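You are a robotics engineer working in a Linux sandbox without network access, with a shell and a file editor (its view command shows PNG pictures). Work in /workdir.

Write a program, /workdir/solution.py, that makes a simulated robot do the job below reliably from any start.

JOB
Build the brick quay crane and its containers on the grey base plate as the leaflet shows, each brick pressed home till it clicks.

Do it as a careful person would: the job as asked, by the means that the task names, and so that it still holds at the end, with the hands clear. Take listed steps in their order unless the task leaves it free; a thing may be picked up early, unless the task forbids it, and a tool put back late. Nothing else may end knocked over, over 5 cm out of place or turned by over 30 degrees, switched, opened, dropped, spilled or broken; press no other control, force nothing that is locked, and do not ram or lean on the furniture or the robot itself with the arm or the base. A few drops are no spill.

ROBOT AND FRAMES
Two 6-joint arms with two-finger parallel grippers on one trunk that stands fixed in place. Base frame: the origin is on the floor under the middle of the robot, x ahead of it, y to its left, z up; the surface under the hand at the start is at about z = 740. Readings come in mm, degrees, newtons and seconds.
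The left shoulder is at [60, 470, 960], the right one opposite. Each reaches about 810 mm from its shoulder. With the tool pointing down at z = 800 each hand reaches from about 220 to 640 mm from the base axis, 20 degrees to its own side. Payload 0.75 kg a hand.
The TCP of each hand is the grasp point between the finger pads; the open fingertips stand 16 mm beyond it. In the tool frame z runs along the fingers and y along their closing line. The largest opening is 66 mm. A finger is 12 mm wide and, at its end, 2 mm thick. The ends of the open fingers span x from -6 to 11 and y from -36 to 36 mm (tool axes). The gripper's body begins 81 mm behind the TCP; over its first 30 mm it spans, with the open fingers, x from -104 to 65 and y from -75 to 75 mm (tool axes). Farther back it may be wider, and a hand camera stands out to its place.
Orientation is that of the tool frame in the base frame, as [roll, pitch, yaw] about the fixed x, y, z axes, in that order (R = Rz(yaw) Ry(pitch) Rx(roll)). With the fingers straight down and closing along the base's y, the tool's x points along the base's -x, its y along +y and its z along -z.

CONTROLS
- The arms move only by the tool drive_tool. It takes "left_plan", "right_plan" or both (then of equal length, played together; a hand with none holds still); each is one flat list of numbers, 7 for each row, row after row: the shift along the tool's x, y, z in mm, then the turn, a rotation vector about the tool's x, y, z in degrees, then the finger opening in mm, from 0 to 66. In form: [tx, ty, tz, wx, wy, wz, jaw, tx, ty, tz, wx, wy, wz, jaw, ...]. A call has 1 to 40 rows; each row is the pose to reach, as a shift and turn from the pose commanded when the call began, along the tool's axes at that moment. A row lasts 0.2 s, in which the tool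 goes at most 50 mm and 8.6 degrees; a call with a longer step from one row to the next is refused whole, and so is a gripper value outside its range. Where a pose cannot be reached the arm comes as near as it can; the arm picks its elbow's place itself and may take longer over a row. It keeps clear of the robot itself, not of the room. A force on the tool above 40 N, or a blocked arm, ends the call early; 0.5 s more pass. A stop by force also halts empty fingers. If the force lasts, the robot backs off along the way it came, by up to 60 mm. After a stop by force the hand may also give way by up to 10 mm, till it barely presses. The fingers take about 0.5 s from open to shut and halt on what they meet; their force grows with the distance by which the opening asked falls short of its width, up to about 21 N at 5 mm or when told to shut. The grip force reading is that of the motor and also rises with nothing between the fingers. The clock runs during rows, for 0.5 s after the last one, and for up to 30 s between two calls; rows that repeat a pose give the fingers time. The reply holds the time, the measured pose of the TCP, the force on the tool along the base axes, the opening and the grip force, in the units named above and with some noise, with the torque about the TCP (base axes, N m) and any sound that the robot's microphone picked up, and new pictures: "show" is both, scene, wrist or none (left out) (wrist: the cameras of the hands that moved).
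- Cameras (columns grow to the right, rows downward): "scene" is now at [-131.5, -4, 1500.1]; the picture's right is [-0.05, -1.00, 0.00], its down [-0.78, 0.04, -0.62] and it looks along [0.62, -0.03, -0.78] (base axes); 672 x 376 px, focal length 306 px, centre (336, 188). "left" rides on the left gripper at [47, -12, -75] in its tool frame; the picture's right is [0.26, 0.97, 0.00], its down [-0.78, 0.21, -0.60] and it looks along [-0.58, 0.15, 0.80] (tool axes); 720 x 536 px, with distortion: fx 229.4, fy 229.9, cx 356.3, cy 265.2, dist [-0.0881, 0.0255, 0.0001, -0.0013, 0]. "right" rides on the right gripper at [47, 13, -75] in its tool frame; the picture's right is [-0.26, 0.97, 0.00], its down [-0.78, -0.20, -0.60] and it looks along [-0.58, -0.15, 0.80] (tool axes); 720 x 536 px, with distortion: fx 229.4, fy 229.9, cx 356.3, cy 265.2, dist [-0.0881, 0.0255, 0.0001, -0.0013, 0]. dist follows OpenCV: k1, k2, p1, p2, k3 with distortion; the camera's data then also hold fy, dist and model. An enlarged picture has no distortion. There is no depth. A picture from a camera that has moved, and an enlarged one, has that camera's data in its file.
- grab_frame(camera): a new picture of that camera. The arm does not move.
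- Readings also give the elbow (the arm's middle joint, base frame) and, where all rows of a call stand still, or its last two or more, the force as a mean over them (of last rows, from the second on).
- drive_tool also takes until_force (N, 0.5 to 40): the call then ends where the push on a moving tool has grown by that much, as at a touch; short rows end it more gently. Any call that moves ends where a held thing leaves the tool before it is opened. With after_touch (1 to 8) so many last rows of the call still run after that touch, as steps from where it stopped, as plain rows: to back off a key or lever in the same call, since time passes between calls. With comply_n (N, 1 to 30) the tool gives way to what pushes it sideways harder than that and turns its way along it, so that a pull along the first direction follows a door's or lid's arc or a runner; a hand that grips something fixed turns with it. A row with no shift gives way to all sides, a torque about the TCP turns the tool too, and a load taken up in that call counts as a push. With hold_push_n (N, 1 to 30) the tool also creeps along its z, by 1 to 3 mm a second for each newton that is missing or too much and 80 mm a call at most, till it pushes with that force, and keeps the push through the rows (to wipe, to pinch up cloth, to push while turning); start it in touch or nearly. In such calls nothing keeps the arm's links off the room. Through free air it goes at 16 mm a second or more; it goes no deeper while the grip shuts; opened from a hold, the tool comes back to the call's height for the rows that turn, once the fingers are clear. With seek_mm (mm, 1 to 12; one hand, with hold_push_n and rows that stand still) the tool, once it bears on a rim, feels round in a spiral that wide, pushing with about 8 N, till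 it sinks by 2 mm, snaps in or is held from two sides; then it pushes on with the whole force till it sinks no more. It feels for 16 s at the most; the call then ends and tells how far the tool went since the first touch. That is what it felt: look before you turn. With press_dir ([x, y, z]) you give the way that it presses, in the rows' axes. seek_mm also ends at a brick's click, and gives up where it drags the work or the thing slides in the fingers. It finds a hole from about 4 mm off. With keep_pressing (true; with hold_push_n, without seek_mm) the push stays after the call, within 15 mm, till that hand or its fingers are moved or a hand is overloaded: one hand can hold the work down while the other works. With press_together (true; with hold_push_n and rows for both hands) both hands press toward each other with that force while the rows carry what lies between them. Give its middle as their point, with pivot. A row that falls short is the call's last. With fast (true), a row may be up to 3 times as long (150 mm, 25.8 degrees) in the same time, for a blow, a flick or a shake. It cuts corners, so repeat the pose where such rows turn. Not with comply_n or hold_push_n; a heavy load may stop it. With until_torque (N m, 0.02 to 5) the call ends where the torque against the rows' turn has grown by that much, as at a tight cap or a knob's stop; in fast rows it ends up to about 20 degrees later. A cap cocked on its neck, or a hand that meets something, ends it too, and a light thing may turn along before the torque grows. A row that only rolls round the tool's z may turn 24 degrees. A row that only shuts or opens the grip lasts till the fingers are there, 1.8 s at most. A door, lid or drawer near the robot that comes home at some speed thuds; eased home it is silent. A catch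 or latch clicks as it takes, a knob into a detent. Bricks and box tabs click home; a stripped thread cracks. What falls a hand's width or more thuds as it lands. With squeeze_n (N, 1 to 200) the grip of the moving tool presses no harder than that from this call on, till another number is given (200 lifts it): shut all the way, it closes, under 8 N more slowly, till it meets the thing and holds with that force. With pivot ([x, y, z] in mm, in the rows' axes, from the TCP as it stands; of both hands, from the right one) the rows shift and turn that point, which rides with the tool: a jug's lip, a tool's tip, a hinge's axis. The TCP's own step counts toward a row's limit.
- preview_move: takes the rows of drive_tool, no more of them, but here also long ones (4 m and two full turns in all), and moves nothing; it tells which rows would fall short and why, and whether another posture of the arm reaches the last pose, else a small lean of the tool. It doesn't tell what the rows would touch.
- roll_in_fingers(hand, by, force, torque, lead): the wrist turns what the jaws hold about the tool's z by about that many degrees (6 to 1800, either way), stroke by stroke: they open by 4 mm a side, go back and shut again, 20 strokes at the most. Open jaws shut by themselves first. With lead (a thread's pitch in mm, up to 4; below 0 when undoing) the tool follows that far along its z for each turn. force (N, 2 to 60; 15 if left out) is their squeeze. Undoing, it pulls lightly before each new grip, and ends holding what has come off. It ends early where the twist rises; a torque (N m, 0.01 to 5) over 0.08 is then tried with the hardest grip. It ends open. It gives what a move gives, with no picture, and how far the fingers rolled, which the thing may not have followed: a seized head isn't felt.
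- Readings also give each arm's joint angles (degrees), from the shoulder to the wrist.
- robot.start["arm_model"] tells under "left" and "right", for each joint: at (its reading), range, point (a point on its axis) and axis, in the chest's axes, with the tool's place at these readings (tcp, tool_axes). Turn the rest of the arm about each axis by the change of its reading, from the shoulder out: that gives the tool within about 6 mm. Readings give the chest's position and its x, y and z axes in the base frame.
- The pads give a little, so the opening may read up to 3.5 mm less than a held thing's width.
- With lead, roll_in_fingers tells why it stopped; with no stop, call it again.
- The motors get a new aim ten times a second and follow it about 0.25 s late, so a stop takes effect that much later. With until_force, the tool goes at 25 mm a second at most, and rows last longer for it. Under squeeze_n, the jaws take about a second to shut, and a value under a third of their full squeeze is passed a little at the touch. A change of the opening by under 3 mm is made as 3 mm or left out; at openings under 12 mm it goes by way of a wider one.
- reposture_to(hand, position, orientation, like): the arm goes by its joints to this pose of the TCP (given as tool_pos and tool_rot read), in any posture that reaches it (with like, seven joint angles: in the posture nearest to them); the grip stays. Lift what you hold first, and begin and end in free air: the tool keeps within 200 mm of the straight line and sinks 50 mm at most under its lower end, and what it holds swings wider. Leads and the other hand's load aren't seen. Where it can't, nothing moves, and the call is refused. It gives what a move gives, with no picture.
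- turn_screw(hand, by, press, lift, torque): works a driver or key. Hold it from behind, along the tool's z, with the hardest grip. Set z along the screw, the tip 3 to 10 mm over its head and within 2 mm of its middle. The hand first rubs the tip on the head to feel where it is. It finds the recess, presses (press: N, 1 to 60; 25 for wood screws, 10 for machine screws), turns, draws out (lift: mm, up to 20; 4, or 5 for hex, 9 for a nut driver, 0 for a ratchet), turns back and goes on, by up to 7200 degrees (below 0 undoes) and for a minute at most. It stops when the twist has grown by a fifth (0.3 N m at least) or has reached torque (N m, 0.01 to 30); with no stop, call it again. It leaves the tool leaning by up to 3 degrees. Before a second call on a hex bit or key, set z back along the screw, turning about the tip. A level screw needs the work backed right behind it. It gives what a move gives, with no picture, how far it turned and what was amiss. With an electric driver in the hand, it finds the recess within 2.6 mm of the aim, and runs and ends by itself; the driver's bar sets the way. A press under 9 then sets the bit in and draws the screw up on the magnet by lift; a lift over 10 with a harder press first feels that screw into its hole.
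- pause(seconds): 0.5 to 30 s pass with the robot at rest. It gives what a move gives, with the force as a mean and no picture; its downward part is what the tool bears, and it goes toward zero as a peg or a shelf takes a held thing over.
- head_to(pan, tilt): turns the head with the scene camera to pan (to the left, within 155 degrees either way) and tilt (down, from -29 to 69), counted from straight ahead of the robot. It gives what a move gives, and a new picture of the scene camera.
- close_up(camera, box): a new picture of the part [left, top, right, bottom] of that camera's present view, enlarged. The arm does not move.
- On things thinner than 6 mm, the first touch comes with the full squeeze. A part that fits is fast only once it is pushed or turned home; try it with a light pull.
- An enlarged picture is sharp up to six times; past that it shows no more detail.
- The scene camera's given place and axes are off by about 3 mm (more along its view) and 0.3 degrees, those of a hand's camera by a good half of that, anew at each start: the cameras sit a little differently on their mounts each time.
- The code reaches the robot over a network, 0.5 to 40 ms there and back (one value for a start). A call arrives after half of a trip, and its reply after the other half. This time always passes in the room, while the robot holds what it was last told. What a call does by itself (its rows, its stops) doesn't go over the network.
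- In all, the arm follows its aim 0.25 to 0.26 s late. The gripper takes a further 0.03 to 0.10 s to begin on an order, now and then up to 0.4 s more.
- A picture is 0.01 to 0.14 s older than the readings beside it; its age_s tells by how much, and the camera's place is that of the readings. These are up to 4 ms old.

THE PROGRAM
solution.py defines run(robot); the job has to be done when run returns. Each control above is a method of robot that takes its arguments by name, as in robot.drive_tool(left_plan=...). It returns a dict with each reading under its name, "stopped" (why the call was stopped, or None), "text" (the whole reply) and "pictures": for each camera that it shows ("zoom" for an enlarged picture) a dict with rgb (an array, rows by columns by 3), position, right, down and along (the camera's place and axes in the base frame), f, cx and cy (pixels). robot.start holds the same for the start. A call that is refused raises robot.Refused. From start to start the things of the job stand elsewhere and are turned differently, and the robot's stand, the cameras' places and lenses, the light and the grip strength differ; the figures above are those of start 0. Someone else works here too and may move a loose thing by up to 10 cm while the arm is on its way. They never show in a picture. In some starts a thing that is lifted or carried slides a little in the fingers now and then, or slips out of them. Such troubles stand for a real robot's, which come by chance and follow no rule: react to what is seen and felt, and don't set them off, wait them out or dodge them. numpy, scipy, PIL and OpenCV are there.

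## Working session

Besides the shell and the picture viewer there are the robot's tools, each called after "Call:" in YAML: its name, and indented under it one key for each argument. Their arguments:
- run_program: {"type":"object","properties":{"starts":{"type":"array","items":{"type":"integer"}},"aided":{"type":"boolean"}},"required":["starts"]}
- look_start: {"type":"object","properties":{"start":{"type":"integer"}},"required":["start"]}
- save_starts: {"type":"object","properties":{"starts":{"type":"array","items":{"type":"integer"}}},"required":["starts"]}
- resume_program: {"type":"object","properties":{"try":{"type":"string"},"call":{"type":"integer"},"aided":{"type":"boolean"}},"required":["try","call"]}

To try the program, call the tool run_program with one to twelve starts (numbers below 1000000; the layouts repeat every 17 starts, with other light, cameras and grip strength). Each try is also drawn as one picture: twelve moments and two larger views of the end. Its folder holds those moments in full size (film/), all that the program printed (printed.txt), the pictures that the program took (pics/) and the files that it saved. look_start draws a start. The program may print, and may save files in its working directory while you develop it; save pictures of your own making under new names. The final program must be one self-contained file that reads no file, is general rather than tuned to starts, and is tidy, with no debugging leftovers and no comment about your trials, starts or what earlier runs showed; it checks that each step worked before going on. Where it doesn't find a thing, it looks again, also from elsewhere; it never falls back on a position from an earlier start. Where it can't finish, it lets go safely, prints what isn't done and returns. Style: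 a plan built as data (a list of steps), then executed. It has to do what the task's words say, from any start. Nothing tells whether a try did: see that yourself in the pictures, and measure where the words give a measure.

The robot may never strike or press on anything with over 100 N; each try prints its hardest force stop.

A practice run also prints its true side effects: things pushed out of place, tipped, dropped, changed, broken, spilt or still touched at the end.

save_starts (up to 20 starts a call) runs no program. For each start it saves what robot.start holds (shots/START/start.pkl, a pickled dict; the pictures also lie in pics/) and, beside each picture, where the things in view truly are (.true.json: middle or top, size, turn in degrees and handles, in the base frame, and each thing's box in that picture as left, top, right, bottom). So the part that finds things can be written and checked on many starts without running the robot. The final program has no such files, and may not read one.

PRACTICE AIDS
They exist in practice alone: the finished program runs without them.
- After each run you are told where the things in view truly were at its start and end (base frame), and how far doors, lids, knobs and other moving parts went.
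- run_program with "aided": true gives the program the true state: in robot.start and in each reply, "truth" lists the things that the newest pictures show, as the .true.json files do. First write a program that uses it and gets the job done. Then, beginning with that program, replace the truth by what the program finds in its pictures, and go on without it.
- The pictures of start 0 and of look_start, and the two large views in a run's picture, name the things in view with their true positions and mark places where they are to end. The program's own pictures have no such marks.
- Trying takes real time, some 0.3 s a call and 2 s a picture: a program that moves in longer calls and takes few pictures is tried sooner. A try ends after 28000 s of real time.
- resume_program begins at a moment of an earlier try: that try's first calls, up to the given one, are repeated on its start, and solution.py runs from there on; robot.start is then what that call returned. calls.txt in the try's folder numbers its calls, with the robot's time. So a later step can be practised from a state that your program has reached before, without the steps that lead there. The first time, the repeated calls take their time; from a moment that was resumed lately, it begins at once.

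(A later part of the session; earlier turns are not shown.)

```bash
cd /workdir && cat src/20_fit.py src/30_survey.py
```

```text
# -------------------------------------------------------------------------------- edge fitting

TONES = np.array([[0.3, 0.59, 0.11], [0.4, -0.335, -0.065], [-0.135, -0.265, 0.4]])     # brightness and two tints


def least_score(name):
    """What a fit scores at the least if the thing is there.  Black and clear parts show fewer of their edges."""
    return 0.33 if KINDS[name].colour in ("black", "clear") else 0.41


class Picture:
    """An undistorted picture and the pose that its camera was read at."""

    def __init__(self, data):
        self.f, self.centre = data["f"], np.array([data["cx"], data["cy"]])
        axes = Rotation.from_matrix(np.transpose([data["right"], data["down"], data["along"]]))
        self.pose = pose(data["position"], axes.as_matrix())
        self.rgb = np.ascontiguousarray(data["rgb"], np.uint8)
        if data.get("dist") is not None:
            lens = np.array([[self.f, 0, data["cx"]], [0, data["fy"], data["cy"]], [0, 0, 1]])
            plain = np.array([[self.f, 0, data["cx"]], [0, self.f, data["cy"]], [0, 0, 1]])
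            self.rgb = cv2.undistort(self.rgb, lens, np.array(data["dist"], float), None, plain)
        self.size = np.array(self.rgb.shape[1::-1])
        self.tone = cv2.transform(cv2.GaussianBlur(self.rgb.astype(np.float32), (0, 0), 0.7), TONES)
        self.level = cv2.GaussianBlur(self.tone[..., 0], (0, 0), 4) + 25

    def project(self, points):
        """Pixels of points that are given in the camera's frame."""
        return points[..., :2] / np.maximum(points[..., 2:], 1.0) * self.f + self.centre

    def shows(self, pixels, border=3):
        return ((pixels >= border) & (pixels <= self.size - 1 - border)).all(-1)

    @cached_property
    def edge_maps(self):
        """For eight directions, at half size: how surely an edge runs across that direction near each pixel."""
        across, down = (cv2.Sobel(self.tone, -1, *order) / (8 * self.level[..., None]) for order in ((1, 0), (0, 1)))
        xx, xy, yy = (across ** 2).sum(2), (across * down).sum(2), (down ** 2).sum(2)
        maps = []
        for x, y, _ in ring(16)[:8]:
            power = np.maximum((x * x - y * y) * (xx - yy) + 4 * x * y * xy, 0)
            sure = cv2.dilate((power / (xx + yy + 0.025 ** 2)).astype(np.float32) ** 2, np.ones((3, 3)))
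            maps.append(cv2.GaussianBlur(sure, (0, 0), 1.0)[::2, ::2])
        return np.array(maps)


def sample(image, pixels):
    """The image's values at a two-dimensional array of pixels."""
    return cv2.remap(image, pixels.astype(np.float32), None, cv2.INTER_LINEAR, borderMode=cv2.BORDER_REPLICATE)


def visible_edges(picture, shape, seen_at, screens=()):
    """The edge points that the picture shows.  All poses, those of the (shape, pose) screens too, are the camera's."""
    eye = inverse(seen_at)[:3, 3]
    edges = shape.edges_from(eye)
    points = apply(seen_at, edges[:, :3])
    keep = picture.shows(picture.project(points), 5) & (points[:, 2] > 10)
    for screen, at in screens:
        keep[keep] = ~screen.hides(inverse(at)[:3, 3], apply(inverse(at), points[keep]), margin=1.0)
    edges = edges[keep]
    return edges[~shape.hides(eye, edges[:, :3])]


def edge_profiles(picture, edges, seen_at, reach):
    """Each edge point's pixel and normal, and the picture's contrast along that normal, in half pixels."""
    points = apply(seen_at, edges[:, :3])
    pixels = picture.project(points)
    along = picture.project(points + 0.1 * edges[:, 3:6] @ seen_at[:3, :3].T) - pixels
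    along /= norm(along)[:, None] + 1e-9
    normals = along[:, ::-1] * (-1, 1)
    offsets = np.arange(-reach - 1, reach + 1.25, 0.5)
    line = pixels[:, None] + offsets[:, None] * normals[:, None]
    tones = sum(sample(picture.tone, line + aside * along[:, None]) for aside in (-1.2, 0, 1.2)) / 3
    change = (tones[:, 2:] - tones[:, :-2]) / sample(picture.level, pixels[:, None])[..., None]
    contrast = norm(change)
    # A stud's wall is darker than its top, so there the contrast has a sign.
    walls = edges[:, 6:] @ seen_at[:3, :3].T
    faces_us = (walls * points).sum(1) < 0
    sign = np.sign(((picture.project(points + 0.1 * walls) - pixels) * normals).sum(1))
    contrast[faces_us] = np.maximum(-sign[:, None] * change[..., 0], 0)[faces_us]
    return pixels, normals, offsets[1:-1], contrast


def edge_peaks(offsets, contrast):
    """Where each profile has its peaks, and how much each counts (0 where there is none)."""
    before, here, after = contrast[:, :-2], contrast[:, 1:-1], contrast[:, 2:]
    places = offsets[1:-1] + 0.25 * np.clip((after - before) / np.maximum(2 * here - before - after, 1e-6), -1, 1)
    return places, np.where((here >= before) & (here > after), here ** 2 / (here ** 2 + 0.025 ** 2), 0)


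class Fit(namedtuple("Fit", "pose score count doubt", defaults=[None])):
    @property
    def worth(self):
        """For choosing among fits that show more or less of a thing."""
        return (self.score - 0.3) * self.count


def fit_shape(picture, shape, guess, screens=(), widths=(4, 2.5, 1.5, 1), slack=(20, 20, 20, 10, 10, 10)):
    """Moves the shape, from a guess in the camera's frame, until its edges lie on those of the picture.

    The widths are those of the search, in pixels, round by round.  The slack tells how far the guess may be off,
    along and about the shape's own axes.  The score is the share of the visible edge that was found.
    """
    seen_at, moved, score, edges = guess, np.zeros(6), 0.0, ()
    stiffness = 1 / np.square(slack)
    for width in widths:
        edges = visible_edges(picture, shape, seen_at, screens)
        if len(edges) < 20:
            return Fit(seen_at, 0.0, len(edges))
        pixels, normals, offsets, contrast = edge_profiles(picture, edges, seen_at, np.ceil(2.2 * width))
        places, worth = edge_peaks(offsets, contrast)
        rows = np.arange(len(edges))
        for spread in width * np.array([1, 1, 0.85, 0.7, 0.6]):
            points = apply(seen_at, edges[:, :3])
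            misses = places - ((picture.project(points) - pixels) * normals).sum(1)[:, None]
            weights = worth * np.exp(-0.5 * (misses / spread) ** 2)
            best = weights.argmax(1)
            miss, weight = misses[rows, best], weights[rows, best]
            pull = np.c_[normals, -(normals * points[:, :2]).sum(1) / points[:, 2]] * picture.f / points[:, 2:]
            pull = pull @ seen_at[:3, :3]
            slopes = np.c_[pull, np.radians(np.cross(edges[:, :3], pull))]
            weighted = slopes.T * weight / (2 * spread) ** 2
            doubt = np.linalg.inv(weighted @ slopes + np.diag(stiffness))
            step = doubt @ (weighted @ miss - stiffness * moved)
            seen_at, moved, score = seen_at @ pose(step[:3], turn(*step[3:])), moved + step, weight.mean()
    return Fit(seen_at, score, len(edges), doubt)


def counted_off(picture, shape, fit, screens):
    """Studs look alike, so a fit may be off by whole studs.  This moves it on by one for as long as it gains."""
    rivals = [fit_shape(picture, shape, fit.pose @ pose(PITCH * way), screens, (1.5, 1), (1, 1, 0.2, 0.1, 0.1, 0.5))
              for way in (np.zeros(3), *ring(4))]
    best = max(rivals, key=lambda rival: rival.worth)
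    return counted_off(picture, shape, best, screens) if best.worth > 1.03 * max(rivals[0].worth, 0) + 8 else fit


def edge_template(picture, shape, guess, screens):
    """A few hundred of the visible edge points, in the camera's frame, and the edge map that each belongs to."""
    edges = visible_edges(picture, shape, guess, screens)
    edges = edges[::len(edges) // 400 * 2 + 1]
    points = apply(guess, edges[:, :3])
    along = picture.project(points + 0.1 * edges[:, 3:6] @ guess[:3, :3].T) - picture.project(points)
    return points, np.round(np.arctan2(along[:, 0], -along[:, 1]) * 8 / np.pi).astype(int) % 8


def best_peaks(scores, keep):
    peaks = np.argwhere(scores == cv2.dilate(scores, np.ones((7, 7))))
    return peaks[np.argsort(-scores[tuple(peaks.T)])[:keep]]


def search_far(picture, shape, guesses, reach, keep):
    """Slides each guess over the picture by up to `reach` pixels; gives the best places as fits."""
    half = int(reach / 2) + 1
    maps = np.pad(picture.edge_maps, ((0, 0), (half, half + 1), (half, half + 1)))
    windows = np.lib.stride_tricks.sliding_window_view(maps, (2 * half + 1,) * 2, axis=(1, 2))
    found = []
    for guess in guesses:
        points, directions = edge_template(picture, shape, guess, ())
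        if len(points) >= 20:
            columns, rows = np.round(picture.project(points) / 2).astype(int).T
            scores = windows[directions, rows, columns].mean(0)
            for peak in best_peaks(scores, keep):
                shift = (peak[::-1] - half) * 2 * np.median(points[:, 2]) / picture.f
                found.append(Fit(pose([*shift, 0]) @ guess, scores[tuple(peak)], len(points)))
    return sorted(found, key=lambda fit: -fit.score)[:keep]


def search_near(picture, shape, guesses, reach, screens, keep, axes=(0, 1)):
    """Slides each guess along two of its own axes by up to `reach` mm, in true perspective."""
    step = max(2.5 * guesses[0][2, 3] / picture.f, reach / 25)
    steps = np.arange(-(reach // step), reach // step + 1) * step
    shifts = np.float32(np.stack(np.meshgrid(steps, steps), -1) @ np.eye(3)[list(axes)])
    maps, found = np.pad(picture.edge_maps, ((0, 0), (1, 1), (1, 1)), constant_values=0.25), []
    for guess in guesses:
        points, directions = edge_template(picture, shape, guess, screens)
        if len(points) >= 20:
            pixels = picture.project(np.float32(points) + np.float32(shifts @ guess[:3, :3].T)[:, :, None])
            cells = np.clip(np.int32(pixels / 2 + 1.5), 0, np.array(maps.shape[:0:-1]) - 1)
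            scores = maps[directions, cells[..., 1], cells[..., 0]].mean(-1)
            for peak in map(tuple, best_peaks(scores, keep)):
                found.append(Fit(guess @ pose(shifts[peak]), scores[peak], len(points)))
    return sorted(found, key=lambda fit: -fit.score)[:keep]


# -------------------------------------------------------------------------------- finding the parts

TABLE = 740.0
SURVEY_FOCUS = 1300.0                           # the focal length of the head's large picture, in pixels
CELL, MAP_CORNER, MAP_SIZE = 2.0, np.array([100.0, -850.0]), (450, 850)

# Colours are told by how they differ from the table's: the logarithms of green, red / green and blue / green.
COLOURS = {
    "table": (0, 0, 0), "shade": (-0.5, 0.05, -0.02), "grey": (-0.2, 0.1, -0.06), "white": (0.2, 0.13, -0.12),
    "black": (-1.25, 0.07, -0.04), "clear": (-1.13, 0, 0.28), "blue": (-0.75, -0.27, 0.5), "green": (-0.4, -0.7, -0.6),
    "red": (-1.1, 1.2, -0.12), "orange": (-0.65, 0.85, -0.75), "yellow": (-0.25, 0.44, -1.1),
}
FAMILIES = [("grey", "white"), ("black", "clear", "blue"), ("green",), ("red", "orange", "yellow")]
PART_COLOURS = {KINDS[step.kind].colour for step in PLAN}


def stitch(wide, tiles):
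    """One large picture from close-ups of a wide one, each brought to the wide one's exposure."""
    size = (wide.size * (2.92, 1.95)).astype(int)
    rgb = np.zeros((size[1], size[0], 3), np.uint8)

    def laid_out(picture, image):
        scale = SURVEY_FOCUS / picture.f
        return cv2.warpAffine(image, np.c_[np.eye(2) * scale, size / 2 - scale * picture.centre], tuple(size))

    reference = laid_out(wide, wide.rgb)
    for tile in tiles:
        inside = laid_out(tile, np.full(tile.rgb.shape[:2], 255, np.uint8)) == 255
        values = laid_out(tile, tile.rgb)[inside]
        gain = np.median((reference[inside][::20] + 1.0) / (values[::20] + 1.0), axis=0)
        rgb[inside] = np.clip(values * gain, 0, 255)
    right, down, along, position = wide.pose[:3].T
    return Picture(dict(rgb=rgb, f=SURVEY_FOCUS, cx=size[0] / 2, cy=size[1] / 2,
                        right=right, down=down, along=along, position=position))


def disc(radius):
    return cv2.getStructuringElement(cv2.MORPH_ELLIPSE, (2 * radius + 1,) * 2)


def largest_patch(mask):
    _, patches, sizes, _ = cv2.connectedComponentsWithStats(np.uint8(mask), connectivity=4)
    return patches == 1 + sizes[1:, cv2.CC_STAT_AREA].argmax()


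def depth_in(mask):
    """How many pixels deep each one lies within the mask."""
    return cv2.distanceTransform(np.uint8(mask), cv2.DIST_L2, 5)


def colour_distance(shades, colour):
    return norm((shades - np.float32(COLOURS[colour])) * np.float32((0.5, 1, 1)))


def on_level(camera, directions, height):
    """Where rays of a camera, given in its own frame, meet a level plane."""
    directions = directions @ camera[:3, :3].T
    return camera[:3, 3] + directions * (height - camera[2, 3]) / directions[..., 2:]


def standing(matrix, height=TABLE):
    """The nearest pose that is upright at this height."""
    return offset(*matrix[:2, 3], height, rz=yaw_of(matrix))


def looks_as_large(name, area, leeway):
    length, width = 2 * half_size(name)
    return 0.5 / leeway < area / (0.8 * length * width + 0.35 * (length + width) * KINDS[name].height) < 2 * leeway


Part = namedtuple("Part", "name pose")


class Survey:
    """The head's view of the table: where it is bare, and what lies on it."""

    def __init__(self, picture):
        self.picture = picture
        smooth = cv2.GaussianBlur(picture.tone, (0, 0), 1.0)
        change = np.hypot(*(norm(cv2.Sobel(smooth, -1, *order)) for order in ((1, 0), (0, 1)))) / (8 * picture.level)
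        self.bare = largest_patch(cv2.dilate(change, np.ones((5, 5))) < 0.022)
        self.top = cv2.fillConvexPoly(np.uint8(self.bare), cv2.convexHull(cv2.findNonZero(np.uint8(self.bare))), 1) > 0
        self.open = self.top & ~self.bare       # what lies on the table and is not yet accounted for
        logs = np.log(cv2.GaussianBlur(np.float32(picture.rgb), (0, 0), 1.5) + 10)
        logs = cv2.transform(logs, np.array([[0, 1, 0], [1, -1, 0], [0, -1, 1.0]]))
        weights = np.float32(self.bare[::8, ::8])
        table = cv2.GaussianBlur(logs[::8, ::8] * weights[..., None], (0, 0), 12)
        table /= cv2.GaussianBlur(weights, (0, 0), 12)[..., None] + 1e-9
        self.shades = logs - cv2.resize(table, tuple(picture.size))
        self.colours = np.argmin([colour_distance(self.shades, colour) for colour in COLOURS], axis=0)
        self.colours[self.bare] = 0
        self.table = self.coloured(["table", "shade"]) & (depth_in(~self.bare) < 52)
        self.solid = cv2.morphologyEx(np.uint8((change > 0.045) | ~self.table), cv2.MORPH_CLOSE, disc(7))
        soft = cv2.dilate(change, disc(4)) < 0.06
        self.deep_shade = largest_patch(soft & self.coloured(["table", "shade", "grey", "black"]))
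        self.by_table = cv2.dilate(cv2.erode(np.uint8(self.table), disc(2)), disc(11))

    def pixels_of(self, points):
        return self.picture.project(apply(inverse(self.picture.pose), points))

    def surroundings(self, corners, margin=12):
        """The pixels in and round a convex body's outline, as an index, and how far outside it each one lies."""
        pixels = self.pixels_of(corners)
        low, high = np.clip(np.int32([pixels.min(0) - margin, pixels.max(0) + margin]), 0, self.picture.size - 1)
        rows, columns = np.mgrid[low[1]:high[1] + 1, low[0]:high[0] + 1].reshape(2, -1)
        sides = ConvexHull(pixels).equations
        return (rows, columns), (np.c_[columns, rows] @ sides[:, :2].T + sides[:, 2]).max(1)

    def set_aside(self, shape, at):
        """Leaves a thing that was found out of all further searches."""
        for hull in shape.hulls:
            pixels, outside = self.surroundings(apply(at, np.vstack([hull, hull + STUD_HEIGHT * UP])))
            self.open[pixels] &= outside > 3

    def coloured(self, colours):
        return np.isin(self.colours, [list(COLOURS).index(colour) for colour in colours])

    def lumps(self, radius):
        """Things of any colour, parted at necks that are narrower than a disc of this radius."""
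        return cv2.morphologyEx(self.solid * self.open, cv2.MORPH_OPEN, disc(radius)) > 0

    def patches(self, masks):
        """The masks' patches by the table: the ray through each one's middle, and its area in square mm."""
        found = []
        for mask in masks:
            mask = cv2.morphologyEx(cv2.medianBlur(np.uint8(mask & self.open), 7), cv2.MORPH_OPEN, disc(5))
            for border in cv2.findContours(mask, cv2.RETR_LIST, cv2.CHAIN_APPROX_NONE)[0]:
                moments = cv2.moments(border)
                if moments["m00"] > 100 and self.by_table[border[:, 0, 1], border[:, 0, 0]].mean() > 0.6:
                    middle = np.array([moments["m10"], moments["m01"]]) / moments["m00"]
                    ray = np.r_[(middle - self.picture.centre) / self.picture.f, 1]
                    depth = norm(on_level(self.picture.pose, ray, TABLE) - self.picture.pose[:3, 3]) / norm(ray)
                    area = moments["m00"] * (depth / self.picture.f) ** 2
                    if all(norm(ray - other) * depth > 5 or abs(area / size - 1) > 0.4 for other, size in found):
                        found.append((ray, area))
        return found

    def fit(self, shape, finds):
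        """The best fit of an upright shape on the table near what a search has found."""
        camera, fits = self.picture.pose, [Fit(pose(), 0.0, 0)]
        for found in finds:
            at = pose(on_level(camera, found.pose[:3, 3], TABLE), (camera @ found.pose)[:3, :3])
            fit = fit_shape(self.picture, shape, inverse(camera) @ at, (), (2, 1.2, 1), (20, 20, 0.3, 0.3, 0.3, 10))
            fits.append(fit._replace(pose=standing(camera @ fit.pose)))
        return max(fits, key=lambda fit: fit.score)

    def match(self, name, ray, leeway, built=()):
        kind, shape, camera = KINDS[name], shape_of(name, built), self.picture.pose
        foot = on_level(camera, ray, TABLE + kind.height / 2) - kind.height / 2 * UP
        yaws = np.arange(0, 360 if built else symmetry(name), 18 / kind.length)
        guesses = [inverse(camera) @ offset(*foot, rz=yaw) for yaw in yaws]
        reach = (6 + 5 * kind.length) * np.sqrt(leeway)
        return self.fit(shape, search_far(self.picture, shape, guesses, reach, 2 + kind.length // 2))

    def likeness(self, name, fit):
        """A fit's score, less what speaks against it in the colours within and round its outline."""
        corners = apply(fit.pose, shape_of(name).hulls[0])
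        if not self.picture.shows(self.pixels_of(corners)).all():
            return 0.0
        pixels, outside = self.surroundings(corners)
        colour = KINDS[name].colour
        shade = np.median(self.shades[pixels][outside < -1], axis=0)
        excess = colour_distance(shade, colour) - min(colour_distance(shade, other) for other in PART_COLOURS)
        around = self.colours[pixels][(outside > 5) & (outside < 10)]
        spill, clutter = np.mean(around == list(COLOURS).index(colour)), np.mean(around > 1)
        return fit.score - excess - spill / 2 - max(0.0, clutter - 0.4) - self.bare[pixels][outside < -1].mean()

    def find_plate(self, built, last):
        """The base plate with these steps built on it.  It is first looked for round where it last was."""
        shape, fits = shape_of("base plate", built), []
        if last is not None:
            guesses = [inverse(self.picture.pose) @ standing(last) @ offset(x, y, rz=yaw)
                       for x, y, yaw in product((-80, 0, 80), (-80, 0, 80), either_way(6, 2))]
            fits.append(self.fit(shape, search_near(self.picture, shape, guesses, 45, (), 4)))
        if not fits or fits[0].score < least_score("base plate") + 0.1:
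            patches, leeway = self.patches([self.coloured(FAMILIES[0]), self.lumps(30)]), 2 if built else 1
            fits += [self.match("base plate", ray, leeway, built) for ray, area in patches
                     if looks_as_large("base plate", area, leeway)]
        best = max(fits, key=lambda fit: fit.worth, default=None)
        if best is None or best.score < least_score("base plate"):
            return None
        self.set_aside(shape, best.pose)
        return best.pose

    def find_parts(self, names, leeway=1):
        """Those of the named parts that are seen standing on the table; a second, wider search follows the first."""
        sites = []
        for ray, area in self.patches([*map(self.coloured, FAMILIES), self.lumps(9), self.lumps(17)]):
            fits, site = {}, {}
            for name in set(names):
                if looks_as_large(name, area, leeway):
                    body = KINDS[name][1:]
                    fit = fits[body] = fits.get(body) or self.match(name, ray, leeway)
                    site[name] = fit._replace(score=self.likeness(name, fit))
            if site:
                sites.append(site)
        places, distinct = [], []
        for site in sorted(sites, key=lambda site: -max(fit.score for fit in site.values())):
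            place = max(site.values(), key=lambda fit: fit.score).pose[:3, 3]
            if all(norm(place - other) > 20 for other in places):
                places.append(place)
                distinct.append(site)
        scores = np.array([[site[name].score if name in site else -1 for site in distinct] + [0.3] * len(names)
                           for name in names])
        chosen = linear_sum_assignment(scores, maximize=True)[1]
        found = [Part(name, distinct[k][name].pose) for name, k in zip(names, chosen) if k < len(distinct)]
        for part in found:
            self.set_aside(shape_of(part.name), part.pose)
        missing = [name for name, k in zip(names, chosen) if k >= len(distinct)]
        return found + (self.find_parts(missing, 4) if missing and leeway == 1 else [])

    def hidden_parts(self, names, found, known):
        """Parts that were known before and are not found now, where something else than the table shows."""
        hidden = []
        for part in known:
            distances = [norm((other.pose - part.pose)[:3, 3]) for other in found + hidden if other.name == part.name]
            pixels, outside = self.surroundings(apply(part.pose, shape_of(part.name).hulls[0]))
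            covered = np.sum(self.table[pixels][outside < 0]) <= 0.6 * np.sum(outside < 0)
            if covered and len(distances) < names.count(part.name) and min(distances, default=np.inf) > 25:
                hidden.append(part)
                self.set_aside(shape_of(part.name), part.pose)
        return hidden

    def ground(self):
        """A map of all else that stands on the table.  One view tells no heights, so things count as steep hills."""
        x, y = np.mgrid[:MAP_SIZE[0], :MAP_SIZE[1]] * CELL + MAP_CORNER[:, None, None]
        pixels = np.float32(self.pixels_of(np.dstack([x, y, np.full_like(x, TABLE)])))
        free = np.uint8(self.top & (self.table | self.deep_shade | ~self.open))
        free = cv2.morphologyEx(free, cv2.MORPH_CLOSE, disc(4))
        free = largest_patch(cv2.morphologyEx(free, cv2.MORPH_OPEN, disc(6)))
        before = ~np.maximum.accumulate(free[::-1], axis=0)[::-1] & free.any(0)       # below the table's front edge
        tall = ~np.maximum.accumulate(free, axis=0)                                   # no table shows behind it
        free, before, tall = (cv2.remap(np.uint8(mask), pixels, None, cv2.INTER_NEAREST)
                              for mask in (free, before, tall))
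        inward = CELL * depth_in((free + before == 0) & (x > x[free > 0].min()))
        rims = 65 * cv2.dilate(np.float32((inward > 25) & (tall == 0)), disc(int(28 / CELL)))
        ramps = 2.1 * CELL * np.cumsum(np.maximum.accumulate(cv2.dilate(tall, disc(2)), axis=0), axis=0)
        heights = np.max([np.minimum(2.1 * inward, 200), rims, np.minimum(ramps, 280)], axis=0)
        return Ground(np.float32(heights), free > 0)


class Ground:
    """Heights over the table, cell by cell, and the cells where the table is known to be."""

    def __init__(self, heights, table):
        self.heights, self.table = heights, table

    @staticmethod
    def cells(points):
        cells = np.clip(np.int32((points[..., :2] - MAP_CORNER) / CELL + 0.5), 0, np.array(MAP_SIZE) - 1)
        return cells[..., 0], cells[..., 1]

    def with_parts(self, parts):
        heights = self.heights.copy()
        for part in sorted(parts, key=lambda part: part.pose[2, 3]):
            corners = apply(part.pose, shape_of(part.name).hulls[0])
            outline = cv2.convexHull(np.int32(np.c_[self.cells(corners)[::-1]]))
            cv2.fillConvexPoly(heights, outline, corners[:, 2].max() + STUD_HEIGHT - TABLE)
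        return Ground(heights, self.table)

    def grown(self, margin):
        heights = cv2.dilate(self.heights, disc(int(margin / CELL)))
        return Ground(heights + np.float32(margin), self.table)

    def depth(self, points):
        """How deep each set of points lies in what stands on the table."""
        heights = self.heights[self.cells(points)]
        return norm(np.clip(TABLE + heights - points[..., 2], 0, 40) * (heights > 0))

    @cached_property
    def room(self):
        """The distance from each cell to the nearest that is not bare table."""
        return CELL * depth_in(self.table & (self.heights == 0))
```

```bash
cd /workdir && cat src/40_arm.py src/50_hand.py
```

```text
# -------------------------------------------------------------------------------- the arms

class Trouble(Exception):
    """A step went otherwise than planned."""


class Stopped(Trouble):
    """The robot ended a move by itself."""


TROUBLES = (Trouble, ValueError, QhullError, cv2.error)     # a picture that makes no sense is a trouble as well


class Rig:
    """The robot, its newest readings and what it has heard."""

    def __init__(self, robot):
        self.robot, self.readings = robot, robot.start
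        self.clicks = 0                         # the clicks of the present step, less the pops of loosened parts

    @property
    def clicked(self):
        return self.clicks > 0

    def call(self, control, **arguments):
        try:
            reply = getattr(self.robot, control)(**arguments)
        except self.robot.Refused as refusal:
            raise Trouble(f"{control} was refused: {refusal}") from refusal
        if "right_tool_pos" in reply:
            self.readings = reply
        sounds = str(reply.get("heard"))
        self.clicks += sounds.count("click") - sounds.count("pop")
        return reply

    def close_up(self, camera, box):
        return Picture(self.call("close_up", camera=camera, box=[int(round(v)) for v in box])["pictures"]["zoom"])

    def head_picture(self, pan, tilt):
        wide = Picture(self.call("head_to", pan=pan, tilt=tilt)["pictures"]["scene"])
        tile = wide.size * wide.f / SURVEY_FOCUS
        centres = [wide.centre + 0.97 * tile * shift for shift in product((-1, 0, 1), (-0.5, 0.5))]
        return stitch(wide, [self.close_up("scene", np.r_[at - tile / 2, at + tile / 2]) for at in centres])


DOWN = np.diag([-1.0, 1.0, -1.0, 1.0])          # the tool with its fingers down
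UPPER_ARM_OFFSET = 11.2                         # the upper arm leans this much more than its joint reads
TRUNK_FRONT, TRUNK_TOP = 222.0, 835.0           # the robot keeps a gripper's body out of this corner
ROW_TURN = 7.5
DESCENT, WRIST_WAY = 25.0, (2, -2, 2)           # a descent's length, and how far the wrist's joints turn in it
STIFFNESS = np.array([4.9, 4.9, 4.9, 2.0, 2.0, 2.0])        # N m for each degree that a joint trails its command


class Arm:
    """One arm.  Its joints are swing, shoulder, elbow, forearm roll, wrist pitch and wrist roll."""

    def __init__(self, rig, side):
        self.rig, self.side = rig, side
        start = rig.robot.start
        model = start["arm_model"][side]
        points = np.array(list(model["point"]) + [model["tcp"]]) + start["chest position"]
        self.shoulder = points[1]
        self.lengths = norm(np.diff(points[1::2], axis=0))
        self.ranges = np.delete(np.array(model["range"], float), 2, axis=0)
        self.ranges[1:3] += [[UPPER_ARM_OFFSET], [-UPPER_ARM_OFFSET]]
        self.ranges[[2, 4], 0] = 10             # keeps the elbow and the wrist from being straight
        self.errors = np.zeros(9)               # what the joints' readings and the shoulder's place are off by
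        self.trail = np.zeros(6)                # how much more than foreseen the joints trail after a descent
        self.exact = None                       # the tool's pose as a picture gives it, until the arm moves again
        self.aim, self.jaw, self.anchored = self.read_pose(), self.gap, False

    def read(self, name):
        return np.array(self.rig.readings[f"{self.side}_{name}"], float)

    def read_pose(self):
        if self.exact is not None:
            return self.exact
        return pose(self.read("tool_pos"), Rotation.from_euler("xyz", self.read("tool_rot"), degrees=True).as_matrix())

    @property
    def gap(self):
        return float(np.clip(self.read("finger_gap"), 0, 66))

    @property
    def joints(self):
        return self.solve(self.read_pose())

    @property
    def pose(self):
        return self.true_tool(self.joints, self.errors)

    def solve(self, tools):
        """The joints that give these poses to an arm without errors."""
        upper, fore, hand = self.lengths
        x, y, z = np.moveaxis(tools[..., :3, 3] - hand * tools[..., :3, 2] - self.shoulder, -1, 0)
        elbow = np.arccos(np.clip((x * x + y * y + z * z - upper ** 2 - fore ** 2) / (2 * upper * fore), -1, 1))
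        lean = np.arctan2(np.hypot(x, y), z) - np.arctan2(fore * np.sin(elbow), upper + fore * np.cos(elbow))
        swing = np.arctan2(y, x)
        forearm = Rotation.from_euler("ZY", np.stack([swing, lean + elbow], -1).reshape(-1, 2)).inv().as_matrix()
        wrist = np.moveaxis(forearm.reshape(tools[..., :3, :3].shape) @ tools[..., :3, :3], (-2, -1), (0, 1))
        return np.degrees(np.stack([swing, lean, elbow, np.arctan2(wrist[1, 2], wrist[0, 2]),
                                    np.arccos(np.clip(wrist[2, 2], -1, 1)), np.arctan2(wrist[2, 1], -wrist[2, 0])], -1))

    def tool(self, joints):
        upper = Rotation.from_euler("ZY", joints[:2], degrees=True).as_matrix()
        fore = upper @ turn(y=joints[2])
        hand = fore @ Rotation.from_euler("ZYZ", joints[3:], degrees=True).as_matrix()
        return pose(self.shoulder + self.lengths @ [upper[:, 2], fore[:, 2], hand[:, 2]], hand)

    def true_tool(self, joints, errors):
        return pose(errors[6:]) @ self.tool(joints + errors[:6])

    def joints_for(self, tools):
        return self.solve(pose(-self.errors[6:]) @ tools) - self.errors[:6]

    def spare(self, tools):
        """How many degrees these poses leave to the joint that is nearest its limit."""
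        return (np.ptp(self.ranges, axis=1) / 2 - np.abs(self.joints_for(tools) - self.ranges.mean(1))).min(-1)

    def drawn_in(self, tool, reach=597.0):
        """The pose, shifted level toward the shoulder as far as it takes to be within reach."""
        wrist = apply(tool, (0, 0, -self.lengths[2])) - self.shoulder - self.errors[6:]
        excess = max(0.0, norm(wrist[:2]) - np.sqrt(reach ** 2 - wrist[2] ** 2))
        return pose(-excess * wrist * (1, 1, 0) / norm(wrist[:2])) @ tool

    def line(self, first, last, count):
        """Poses along a straight line, turning the way that the wrist can."""
        places = np.linspace(first[:3, 3], last[:3, 3], count + 1)[1:]
        postures = np.linspace(self.joints_for(first), self.joints_for(last), count + 1)[1:]
        return [self.drawn_in(pose(place, self.true_tool(joints, self.errors)[:3, :3]), 602.0)
                for place, joints in zip(places, postures)]

    def jacobian(self, joints, point):
        """How a point that rides on the tool moves, in mm for each degree of each joint."""
        here = apply(self.tool(joints), point)
        return np.array([apply(self.tool(joints + step), point) - here for step in 0.01 * np.eye(6)]).T / 0.01

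    def sag(self, joints):
        reach = norm((self.tool(joints)[:3, 3] - self.shoulder)[:2])
        return np.array([0, 0.16 + 0.0021 * reach, 0.3, 0, 0, 0])

    @property
    def command(self):
        if not self.anchored:
            self.anchor()
        return self.solve(self.aim)

    def play(self, commands):
        """Plays joint commands, one in each row."""
        self.exact = None
        for first in range(0, len(commands), 20):
            aims = np.array([self.tool(command) for command in commands[first:first + 20]])
            rows = [np.r_[offset_of(shift), self.jaw] for shift in inverse(self.aim) @ aims]
            reply = self.rig.call("drive_tool", **{f"{self.side}_plan": np.ravel(rows).tolist()})
            self.aim = aims[-1]
            self.anchored &= "out of reach" not in reply["text"]
            if reply["stopped"]:
                self.aim, self.anchored = self.read_pose(), False
                raise Stopped(f"the {self.side} arm was {reply['stopped']}")

    def anchor(self):
        """Rows count from the robot's own last command, which is not known at the start and after a stop."""
        self.aim = self.read_pose()
        for lift in (0, 8, 20):
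            aim = raised(self.tool(self.joints - self.sag(self.joints)), lift)
            angles = Rotation.from_matrix(aim[:3, :3]).as_euler("xyz", degrees=True)
            with suppress(Trouble):
                self.rig.call("reposture_to", hand=self.side, position=aim[:3, 3].tolist(),
                              orientation=angles.tolist(), like=self.read("joint angles").tolist())
                self.aim, self.anchored, self.exact = aim, True, None
                return

    def steps_through(self, commands, pace):
        """Rows from the present command through these ones, at most `pace` mm apart."""
        rows = [self.command]
        for command in commands:
            step = offset_of(inverse(self.tool(rows[-1])) @ self.tool(command))
            count = max(norm(step[:3]) / pace, norm(step[3:]) / ROW_TURN, np.abs(command - rows[-1]).max() / 12)
            rows += list(np.linspace(rows[-1], command, int(count) + 2)[1:])
        return rows[1:]

    def move(self, *tools, pace=40.0):
        """Takes the tool through these poses, to within a few mm."""
        if self.spare(np.array(tools)).min() < 0:
            raise Trouble(f"the {self.side} arm cannot reach that far")
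        rows = self.steps_through([joints - self.sag(joints) for joints in self.joints_for(np.array(tools))], pace)
        self.play(rows + rows[-1:])
        if norm(self.pose[:3, 3] - tools[-1][:3, 3]) > 25:
            self.anchored = False
            raise Trouble(f"the {self.side} arm fell short")

    def rising(self, heights):
        """Commands that go straight up.  The first one takes up the shoulder's slack, so that nothing is dragged."""
        postures = self.joints_for(np.array([self.drawn_in(raised(self.pose, up), 604.0) for up in (0, *heights)]))
        return [joints - self.sag(joints) * (1, 1.9, 1, 1, 1, 1) for joints in postures]

    def rise(self, height):
        self.play(self.steps_through(self.rising(height * np.array([0.3, 0.6, 1])), 12))

    def descend(self, goal, beyond=0.0):
        """Comes straight down to the goal, slowly and with each joint turning one way, so that friction repeats.

        To land on something there, it aims a little beyond.
        """
        if self.spare(goal) < 0:
            raise Trouble(f"the {self.side} arm cannot reach that far")
        joints = self.joints_for(raised(goal, -beyond))
        rates, sag = self.jacobian(joints, TIP), self.sag(joints)
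        way = np.r_[np.linalg.solve(rates[:, :3], DESCENT * UP - rates[:, 3:] @ WRIST_WAY), WRIST_WAY]
        command = joints - sag - np.clip(way, -1, 1) * (0.17, 0.7 * sag[1], 0.45, 0.15, 0.2, 0.15) - self.trail
        lift_off = self.rising([9]) if self.pose[2, 3] < goal[2, 3] + DESCENT / 2 else []
        way_down = [command + share * way for share in np.linspace(0.9, 0, 10)]
        self.play(self.steps_through(lift_off + [command + way], 15) + way_down)

    def make_up_for(self, goal, landed):
        """Corrects the next descent by what the last one missed.  One that has landed tells nothing of the height."""
        miss = (apply(self.pose, TIP) - apply(goal, TIP)) * (1, 1, not landed)
        if self.anchored and norm(miss) < 9:
            self.trail += np.linalg.pinv(self.jacobian(self.joints, TIP)) @ miss * (0.45 if norm(miss) < 1.5 else 0.85)
            self.trail[5] += 0.6 * rotvec(inverse(goal) @ self.pose)[2]
            self.trail = np.clip(self.trail, -0.8, 0.8)

    def pushing(self, joints, force, point, ways):
        """The command that pushes down with a point on the tool, while the joints turn these ways (1 to -1)."""
        torques = -force * np.degrees(self.jacobian(joints, point)[2]) / 1000
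        return joints - self.sag(joints) * (1 - 0.7 * ways) + torques / STIFFNESS

    def press(self, force, point):
        rows = list(np.linspace(self.command, self.pushing(self.joints, force, point, 1 if force else 0.5), 6)[1:])
        self.play(rows + rows[-1:])

    def drag(self, shift):
        """Slides what the fingertips rest on over the table."""
        postures = self.joints_for(np.array([pose(share * shift) @ self.pose for share in np.linspace(0, 1, 14)]))
        ways = np.sign(postures[-1] - postures[0])
        self.play(self.steps_through([self.pushing(joints, 7, TIP, ways) for joints in postures], 10))
        self.press(0, TIP)

    def press_home(self, point, forces):
        """Presses harder and harder till a click is heard, and lets up again."""
        with suppress(Stopped):
            for force in forces:
                if not self.rig.clicked:
                    self.press(force, point)
        self.press(0, point)

    def set_jaw(self, opening):
        self.jaw = float(opening)
        self.play([self.command] * 2)


# -------------------------------------------------------------------------------- the hands' cameras

HAND_VIEW = (120, 0, 600, 357)
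ERROR_SPREAD = np.array([1.3, 0.2, 0.33, 3, 3, 2.5, 12, 4, 1.2])


class Hand(Arm):
    """An arm with its camera.  Whatever it sees standing on the table teaches it its own errors."""

    def __init__(self, rig, side):
        super().__init__(rig, side)
        self.lens = Picture(rig.robot.start["pictures"][side])
        self.given_mount = self.mount = inverse(self.read_pose()) @ self.lens.pose
        self.doubt = self.first_doubt()
        self.load = None                        # the held part, in the tool's frame
        self.shunned = []                       # poses at which something has lately gone wrong
        self.calibrated = False

    def first_doubt(self):
        """The covariance of the errors.  They are large at the wrist, but mostly cancel at the fingertips."""
        joints = self.solve(offset(*self.shoulder[:2] + (480, 0), TABLE) @ DOWN)
        slopes = np.c_[self.jacobian(joints, TIP), np.eye(3)] / 6
        return np.linalg.inv(np.diag(ERROR_SPREAD ** -2) + slopes.T @ slopes)

    def camera(self, picture, errors=None):
        joints = self.solve(picture.pose @ inverse(self.given_mount))
        return self.true_tool(joints, self.errors if errors is None else errors) @ self.mount

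    def look(self, box=HAND_VIEW):
        picture = self.rig.close_up(self.side, box)
        self.exact = picture.pose @ inverse(self.given_mount)
        return picture

    def fingers(self):
        return finger_shape(round(self.gap)), inverse(self.mount)

    def screens(self):
        """What stands in the camera's view: the fingers and the held part."""
        load = [(shape_of(self.load.name), inverse(self.mount) @ self.load.pose)] if self.load else []
        return [self.fingers()] + load

    def find_mount(self, pictures):
        """Measures where the camera sits from the open fingertips."""
        tips, shifts = finger_shape(self.gap, FINGER_CUTS[:2]), []
        guesses = [inverse(self.given_mount) @ offset(x, y) for x, y in product((-2.5, 0, 2.5), repeat=2)]
        for picture in pictures:
            fits = [fit_shape(picture, tips, guess, (), (7, 4, 2, 1.2), (3, 3, 2, 0.1, 0.1, 0.1)) for guess in guesses]
            shifts.append(inverse(max(fits, key=lambda fit: fit.score).pose)[:3, 3])
        self.mount = pose(np.median(shifts, axis=0), self.given_mount[:3, :3])

    def sensitivity(self, picture, expected):
        """How the arm's errors shift and turn a thing that is seen, along the thing's own axes."""
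        seen_at = inverse(self.camera(picture)) @ expected
        return np.array([offset_of(inverse(expected) @ self.camera(picture, self.errors + step) @ seen_at)
                         for step in 0.01 * np.eye(9)]).T / 0.01

    def learn(self, picture, fit, expected):
        """A Kalman step.  A thing that has been moved still tells the table's height and tilt."""
        self.doubt += np.diag((0.018 * ERROR_SPREAD) ** 2)
        slopes = self.sensitivity(picture, expected)
        miss = offset_of(inverse(expected) @ self.camera(picture) @ fit.pose)
        for shift, spin in ((2, 0.7), (50, 20)):
            leeway = np.diag(np.square([shift, shift, 0.5, 0.25, 0.25, spin]))
            spread = slopes @ self.doubt @ slopes.T + 4 * fit.doubt + leeway
            if miss @ np.linalg.solve(spread, miss) < 20:
                gain = self.doubt @ slopes.T @ np.linalg.inv(spread)
                self.errors, self.doubt = self.errors - gain @ miss, self.doubt - gain @ slopes @ self.doubt
                return

    def spot(self, picture, shape, expected, reach):
        """Fits a thing that stands on the table within `reach` of where it is expected; the pose is the camera's."""
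        slopes, screens = self.sensitivity(picture, expected), self.screens()
        unsure = np.sqrt(np.diag(slopes @ self.doubt @ slopes.T))
        guess = inverse(self.camera(picture)) @ expected
        guesses = [guess @ offset(z=z, rz=yaw) for z in either_way(2 * unsure[2], 250 / shape.length)
                   for yaw in either_way(2 * unsure[5] + reach / 4, 160 / shape.length)]
        slack = (20, 20, 0.4 + 2 * unsure[2], *np.maximum(unsure[3:5], 0.15), 10)
        fits = [fit_shape(picture, shape, found.pose, screens, slack=slack)
                for found in search_near(picture, shape, guesses, reach + 2.5 * unsure[:2].max(), screens, keep=4)]
        fit = max(fits, key=lambda fit: fit.worth, default=Fit(guess, 0.0, 0))
        return counted_off(picture, shape, fit, screens) if reach >= PITCH / 2 else fit

    def locate(self, picture, shape, expected, reach):
        """Spots a thing and learns from it.  The pose is the room's."""
        fit, screens = self.spot(picture, shape, expected, reach), self.screens()
        free = fit_shape(picture, shape, fit.pose, screens, (1.5, 1))
        if free.score > 0.6 and free.count > 150:
            self.learn(picture, free, expected)
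        level = inverse(self.camera(picture)) @ standing(self.camera(picture) @ fit.pose, expected[2, 3])
        fit = fit_shape(picture, shape, level, screens, (2.5, 1.5, 1), (20, 20, 0.4, 0.25, 0.25, 10))
        return fit._replace(pose=self.camera(picture) @ fit.pose)

    def calibrate(self, pictures, things):
        """Finds the errors that most of the things in these pictures agree on, and then refines them."""
        self.find_mount(pictures)
        self.errors, self.doubt = np.zeros(9), self.first_doubt()
        sights = []
        for picture in pictures:
            places = apply(inverse(self.camera(picture)), [at[:3, 3] + 10 * UP for _, at in things])
            sights += [(picture, *things[k]) for k in np.argsort(norm(places))[:8]
                       if picture.shows(picture.project(places[k]), 40)]
        slopes, misses = np.zeros((len(sights), 6, 9)), np.zeros((len(sights), 6))
        for k, (picture, shape, at) in enumerate(sights):
            if shape.length < 70 and (fit := self.spot(picture, shape, at, 6)).score > 0.42:
                sureness = np.linalg.inv(np.linalg.cholesky(9 * fit.doubt + np.diag([2, 2, 1, 1, 1, 1])))
                slopes[k] = sureness @ self.sensitivity(picture, at)
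                misses[k] = sureness @ offset_of(inverse(at) @ self.camera(picture) @ fit.pose)
        known = np.linalg.inv(self.doubt)
        for leeway in (12, 6, 4, 3, 2, 2, 2):
            weights = (1 + (norm(misses + slopes @ self.errors) / leeway) ** 2) ** -2
            self.doubt = np.linalg.inv(known + np.einsum("n,nij,nik", weights, slopes, slopes))
            self.errors = -self.doubt @ np.einsum("n,nij,ni", weights, slopes, misses)
        for sight in sights:
            self.locate(*sight, 4)
        self.calibrated = True

    def grip(self, part):
        """Shuts the fingers on a part, which they centre and partly square.  Gives the ways in which it may sit."""
        opening, held = self.jaw, inverse(self.pose) @ part.pose
        self.set_jaw(0)
        if not KINDS[part.name].width * PITCH - 4.5 < self.gap < opening - 5:
            self.set_jaw(opening)
            raise Trouble(f"the fingers did not get hold of the {part.name}")
        pinched = apply(held, apply(inverse(held), TIP - 6 * UP) * (1, 0, 1))
        roll, _, twist = np.degrees(np.arcsin(np.cross(held[:3, 1], (0, np.sign(held[1, 1]), 0))))
        shares = product(*(np.linspace(angle, 0, int(abs(angle) / 3.5) + 1) for angle in (roll, twist)))
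        ways = [offset(*pinched * (1, 0, 1), rx=rx, rz=rz) @ pose(-pinched) @ held for rx, rz in shares]
        self.load = Part(part.name, ways[0])
        return ways

    def release(self, opening):
        self.set_jaw(opening)
        self.load = None

    def look_at_load(self):
        name, held = self.load
        pixels = self.lens.project(apply(inverse(self.mount) @ held, shape_of(name).hulls[0]))
        return self.look(np.clip([pixels.min(0) - 16, pixels.max(0) + 22], 0, self.lens.size).ravel())

    def measure_load(self, ways=None):
        """Finds where the held part sits, if it can.  The pads leave it free to slide along them and to pitch."""
        name = self.load.name
        if self.gap < 8:
            self.load = None
            raise Trouble(f"the {name} has left the fingers")
        shape, picture, screens = shape_of(name), self.look_at_load(), [self.fingers()]
        guesses = inverse(self.mount) @ np.array(ways or [self.load.pose])
        reach, skew = (2.5, 0.4) if len(guesses) == 1 else (7, 2)
        spin = 3 if KINDS[name].form == "round" and not is_narrow(name) else skew
        depth = 0.03 if is_narrow(name) else 1

        def best_fit(guesses, reach, axes, slack):
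            fits = [fit_shape(picture, shape, found.pose, screens, (6, 4, 2.5, 1.5), slack)
                    for found in search_near(picture, shape, guesses, reach, screens, 3, axes)]
            return max(fits, key=lambda fit: fit.score, default=Fit(guesses[0], 0.0, 0))

        fit = best_fit(guesses, reach, (0, 1), (2, 1, depth, skew, 1, spin))
        moved = len(guesses) == 1 and norm((fit.pose - guesses[0])[:3, 3]) > (1.2 if ways else 0.6)
        if moved or fit.score < 0.52:
            pitched = [guesses[0] @ offset(ry=pitch) for pitch in either_way(24, 3)]
            slid = best_fit(pitched, 12, (0, 2), (3, 1, 3, skew, 4, spin))
            margin = (0.3 if moved and not ways else 1.2) / np.sqrt(slid.count + 1)
            fit = slid if slid.score > max(fit.score + margin, least_score(name)) else fit
        if KINDS[name].length > 2:
            fit = counted_off(picture, shape, fit, screens)
        if seen := fit.score > least_score(name) - 0.05:
            self.load = Part(name, self.mount @ fit.pose)
        return seen

    @property
    def overhang(self):
        """How far the fingertips reach below the held part's foot."""
        return -apply(inverse(self.load.pose), hand_points(round(self.gap), 0))[:, 2].min()
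```

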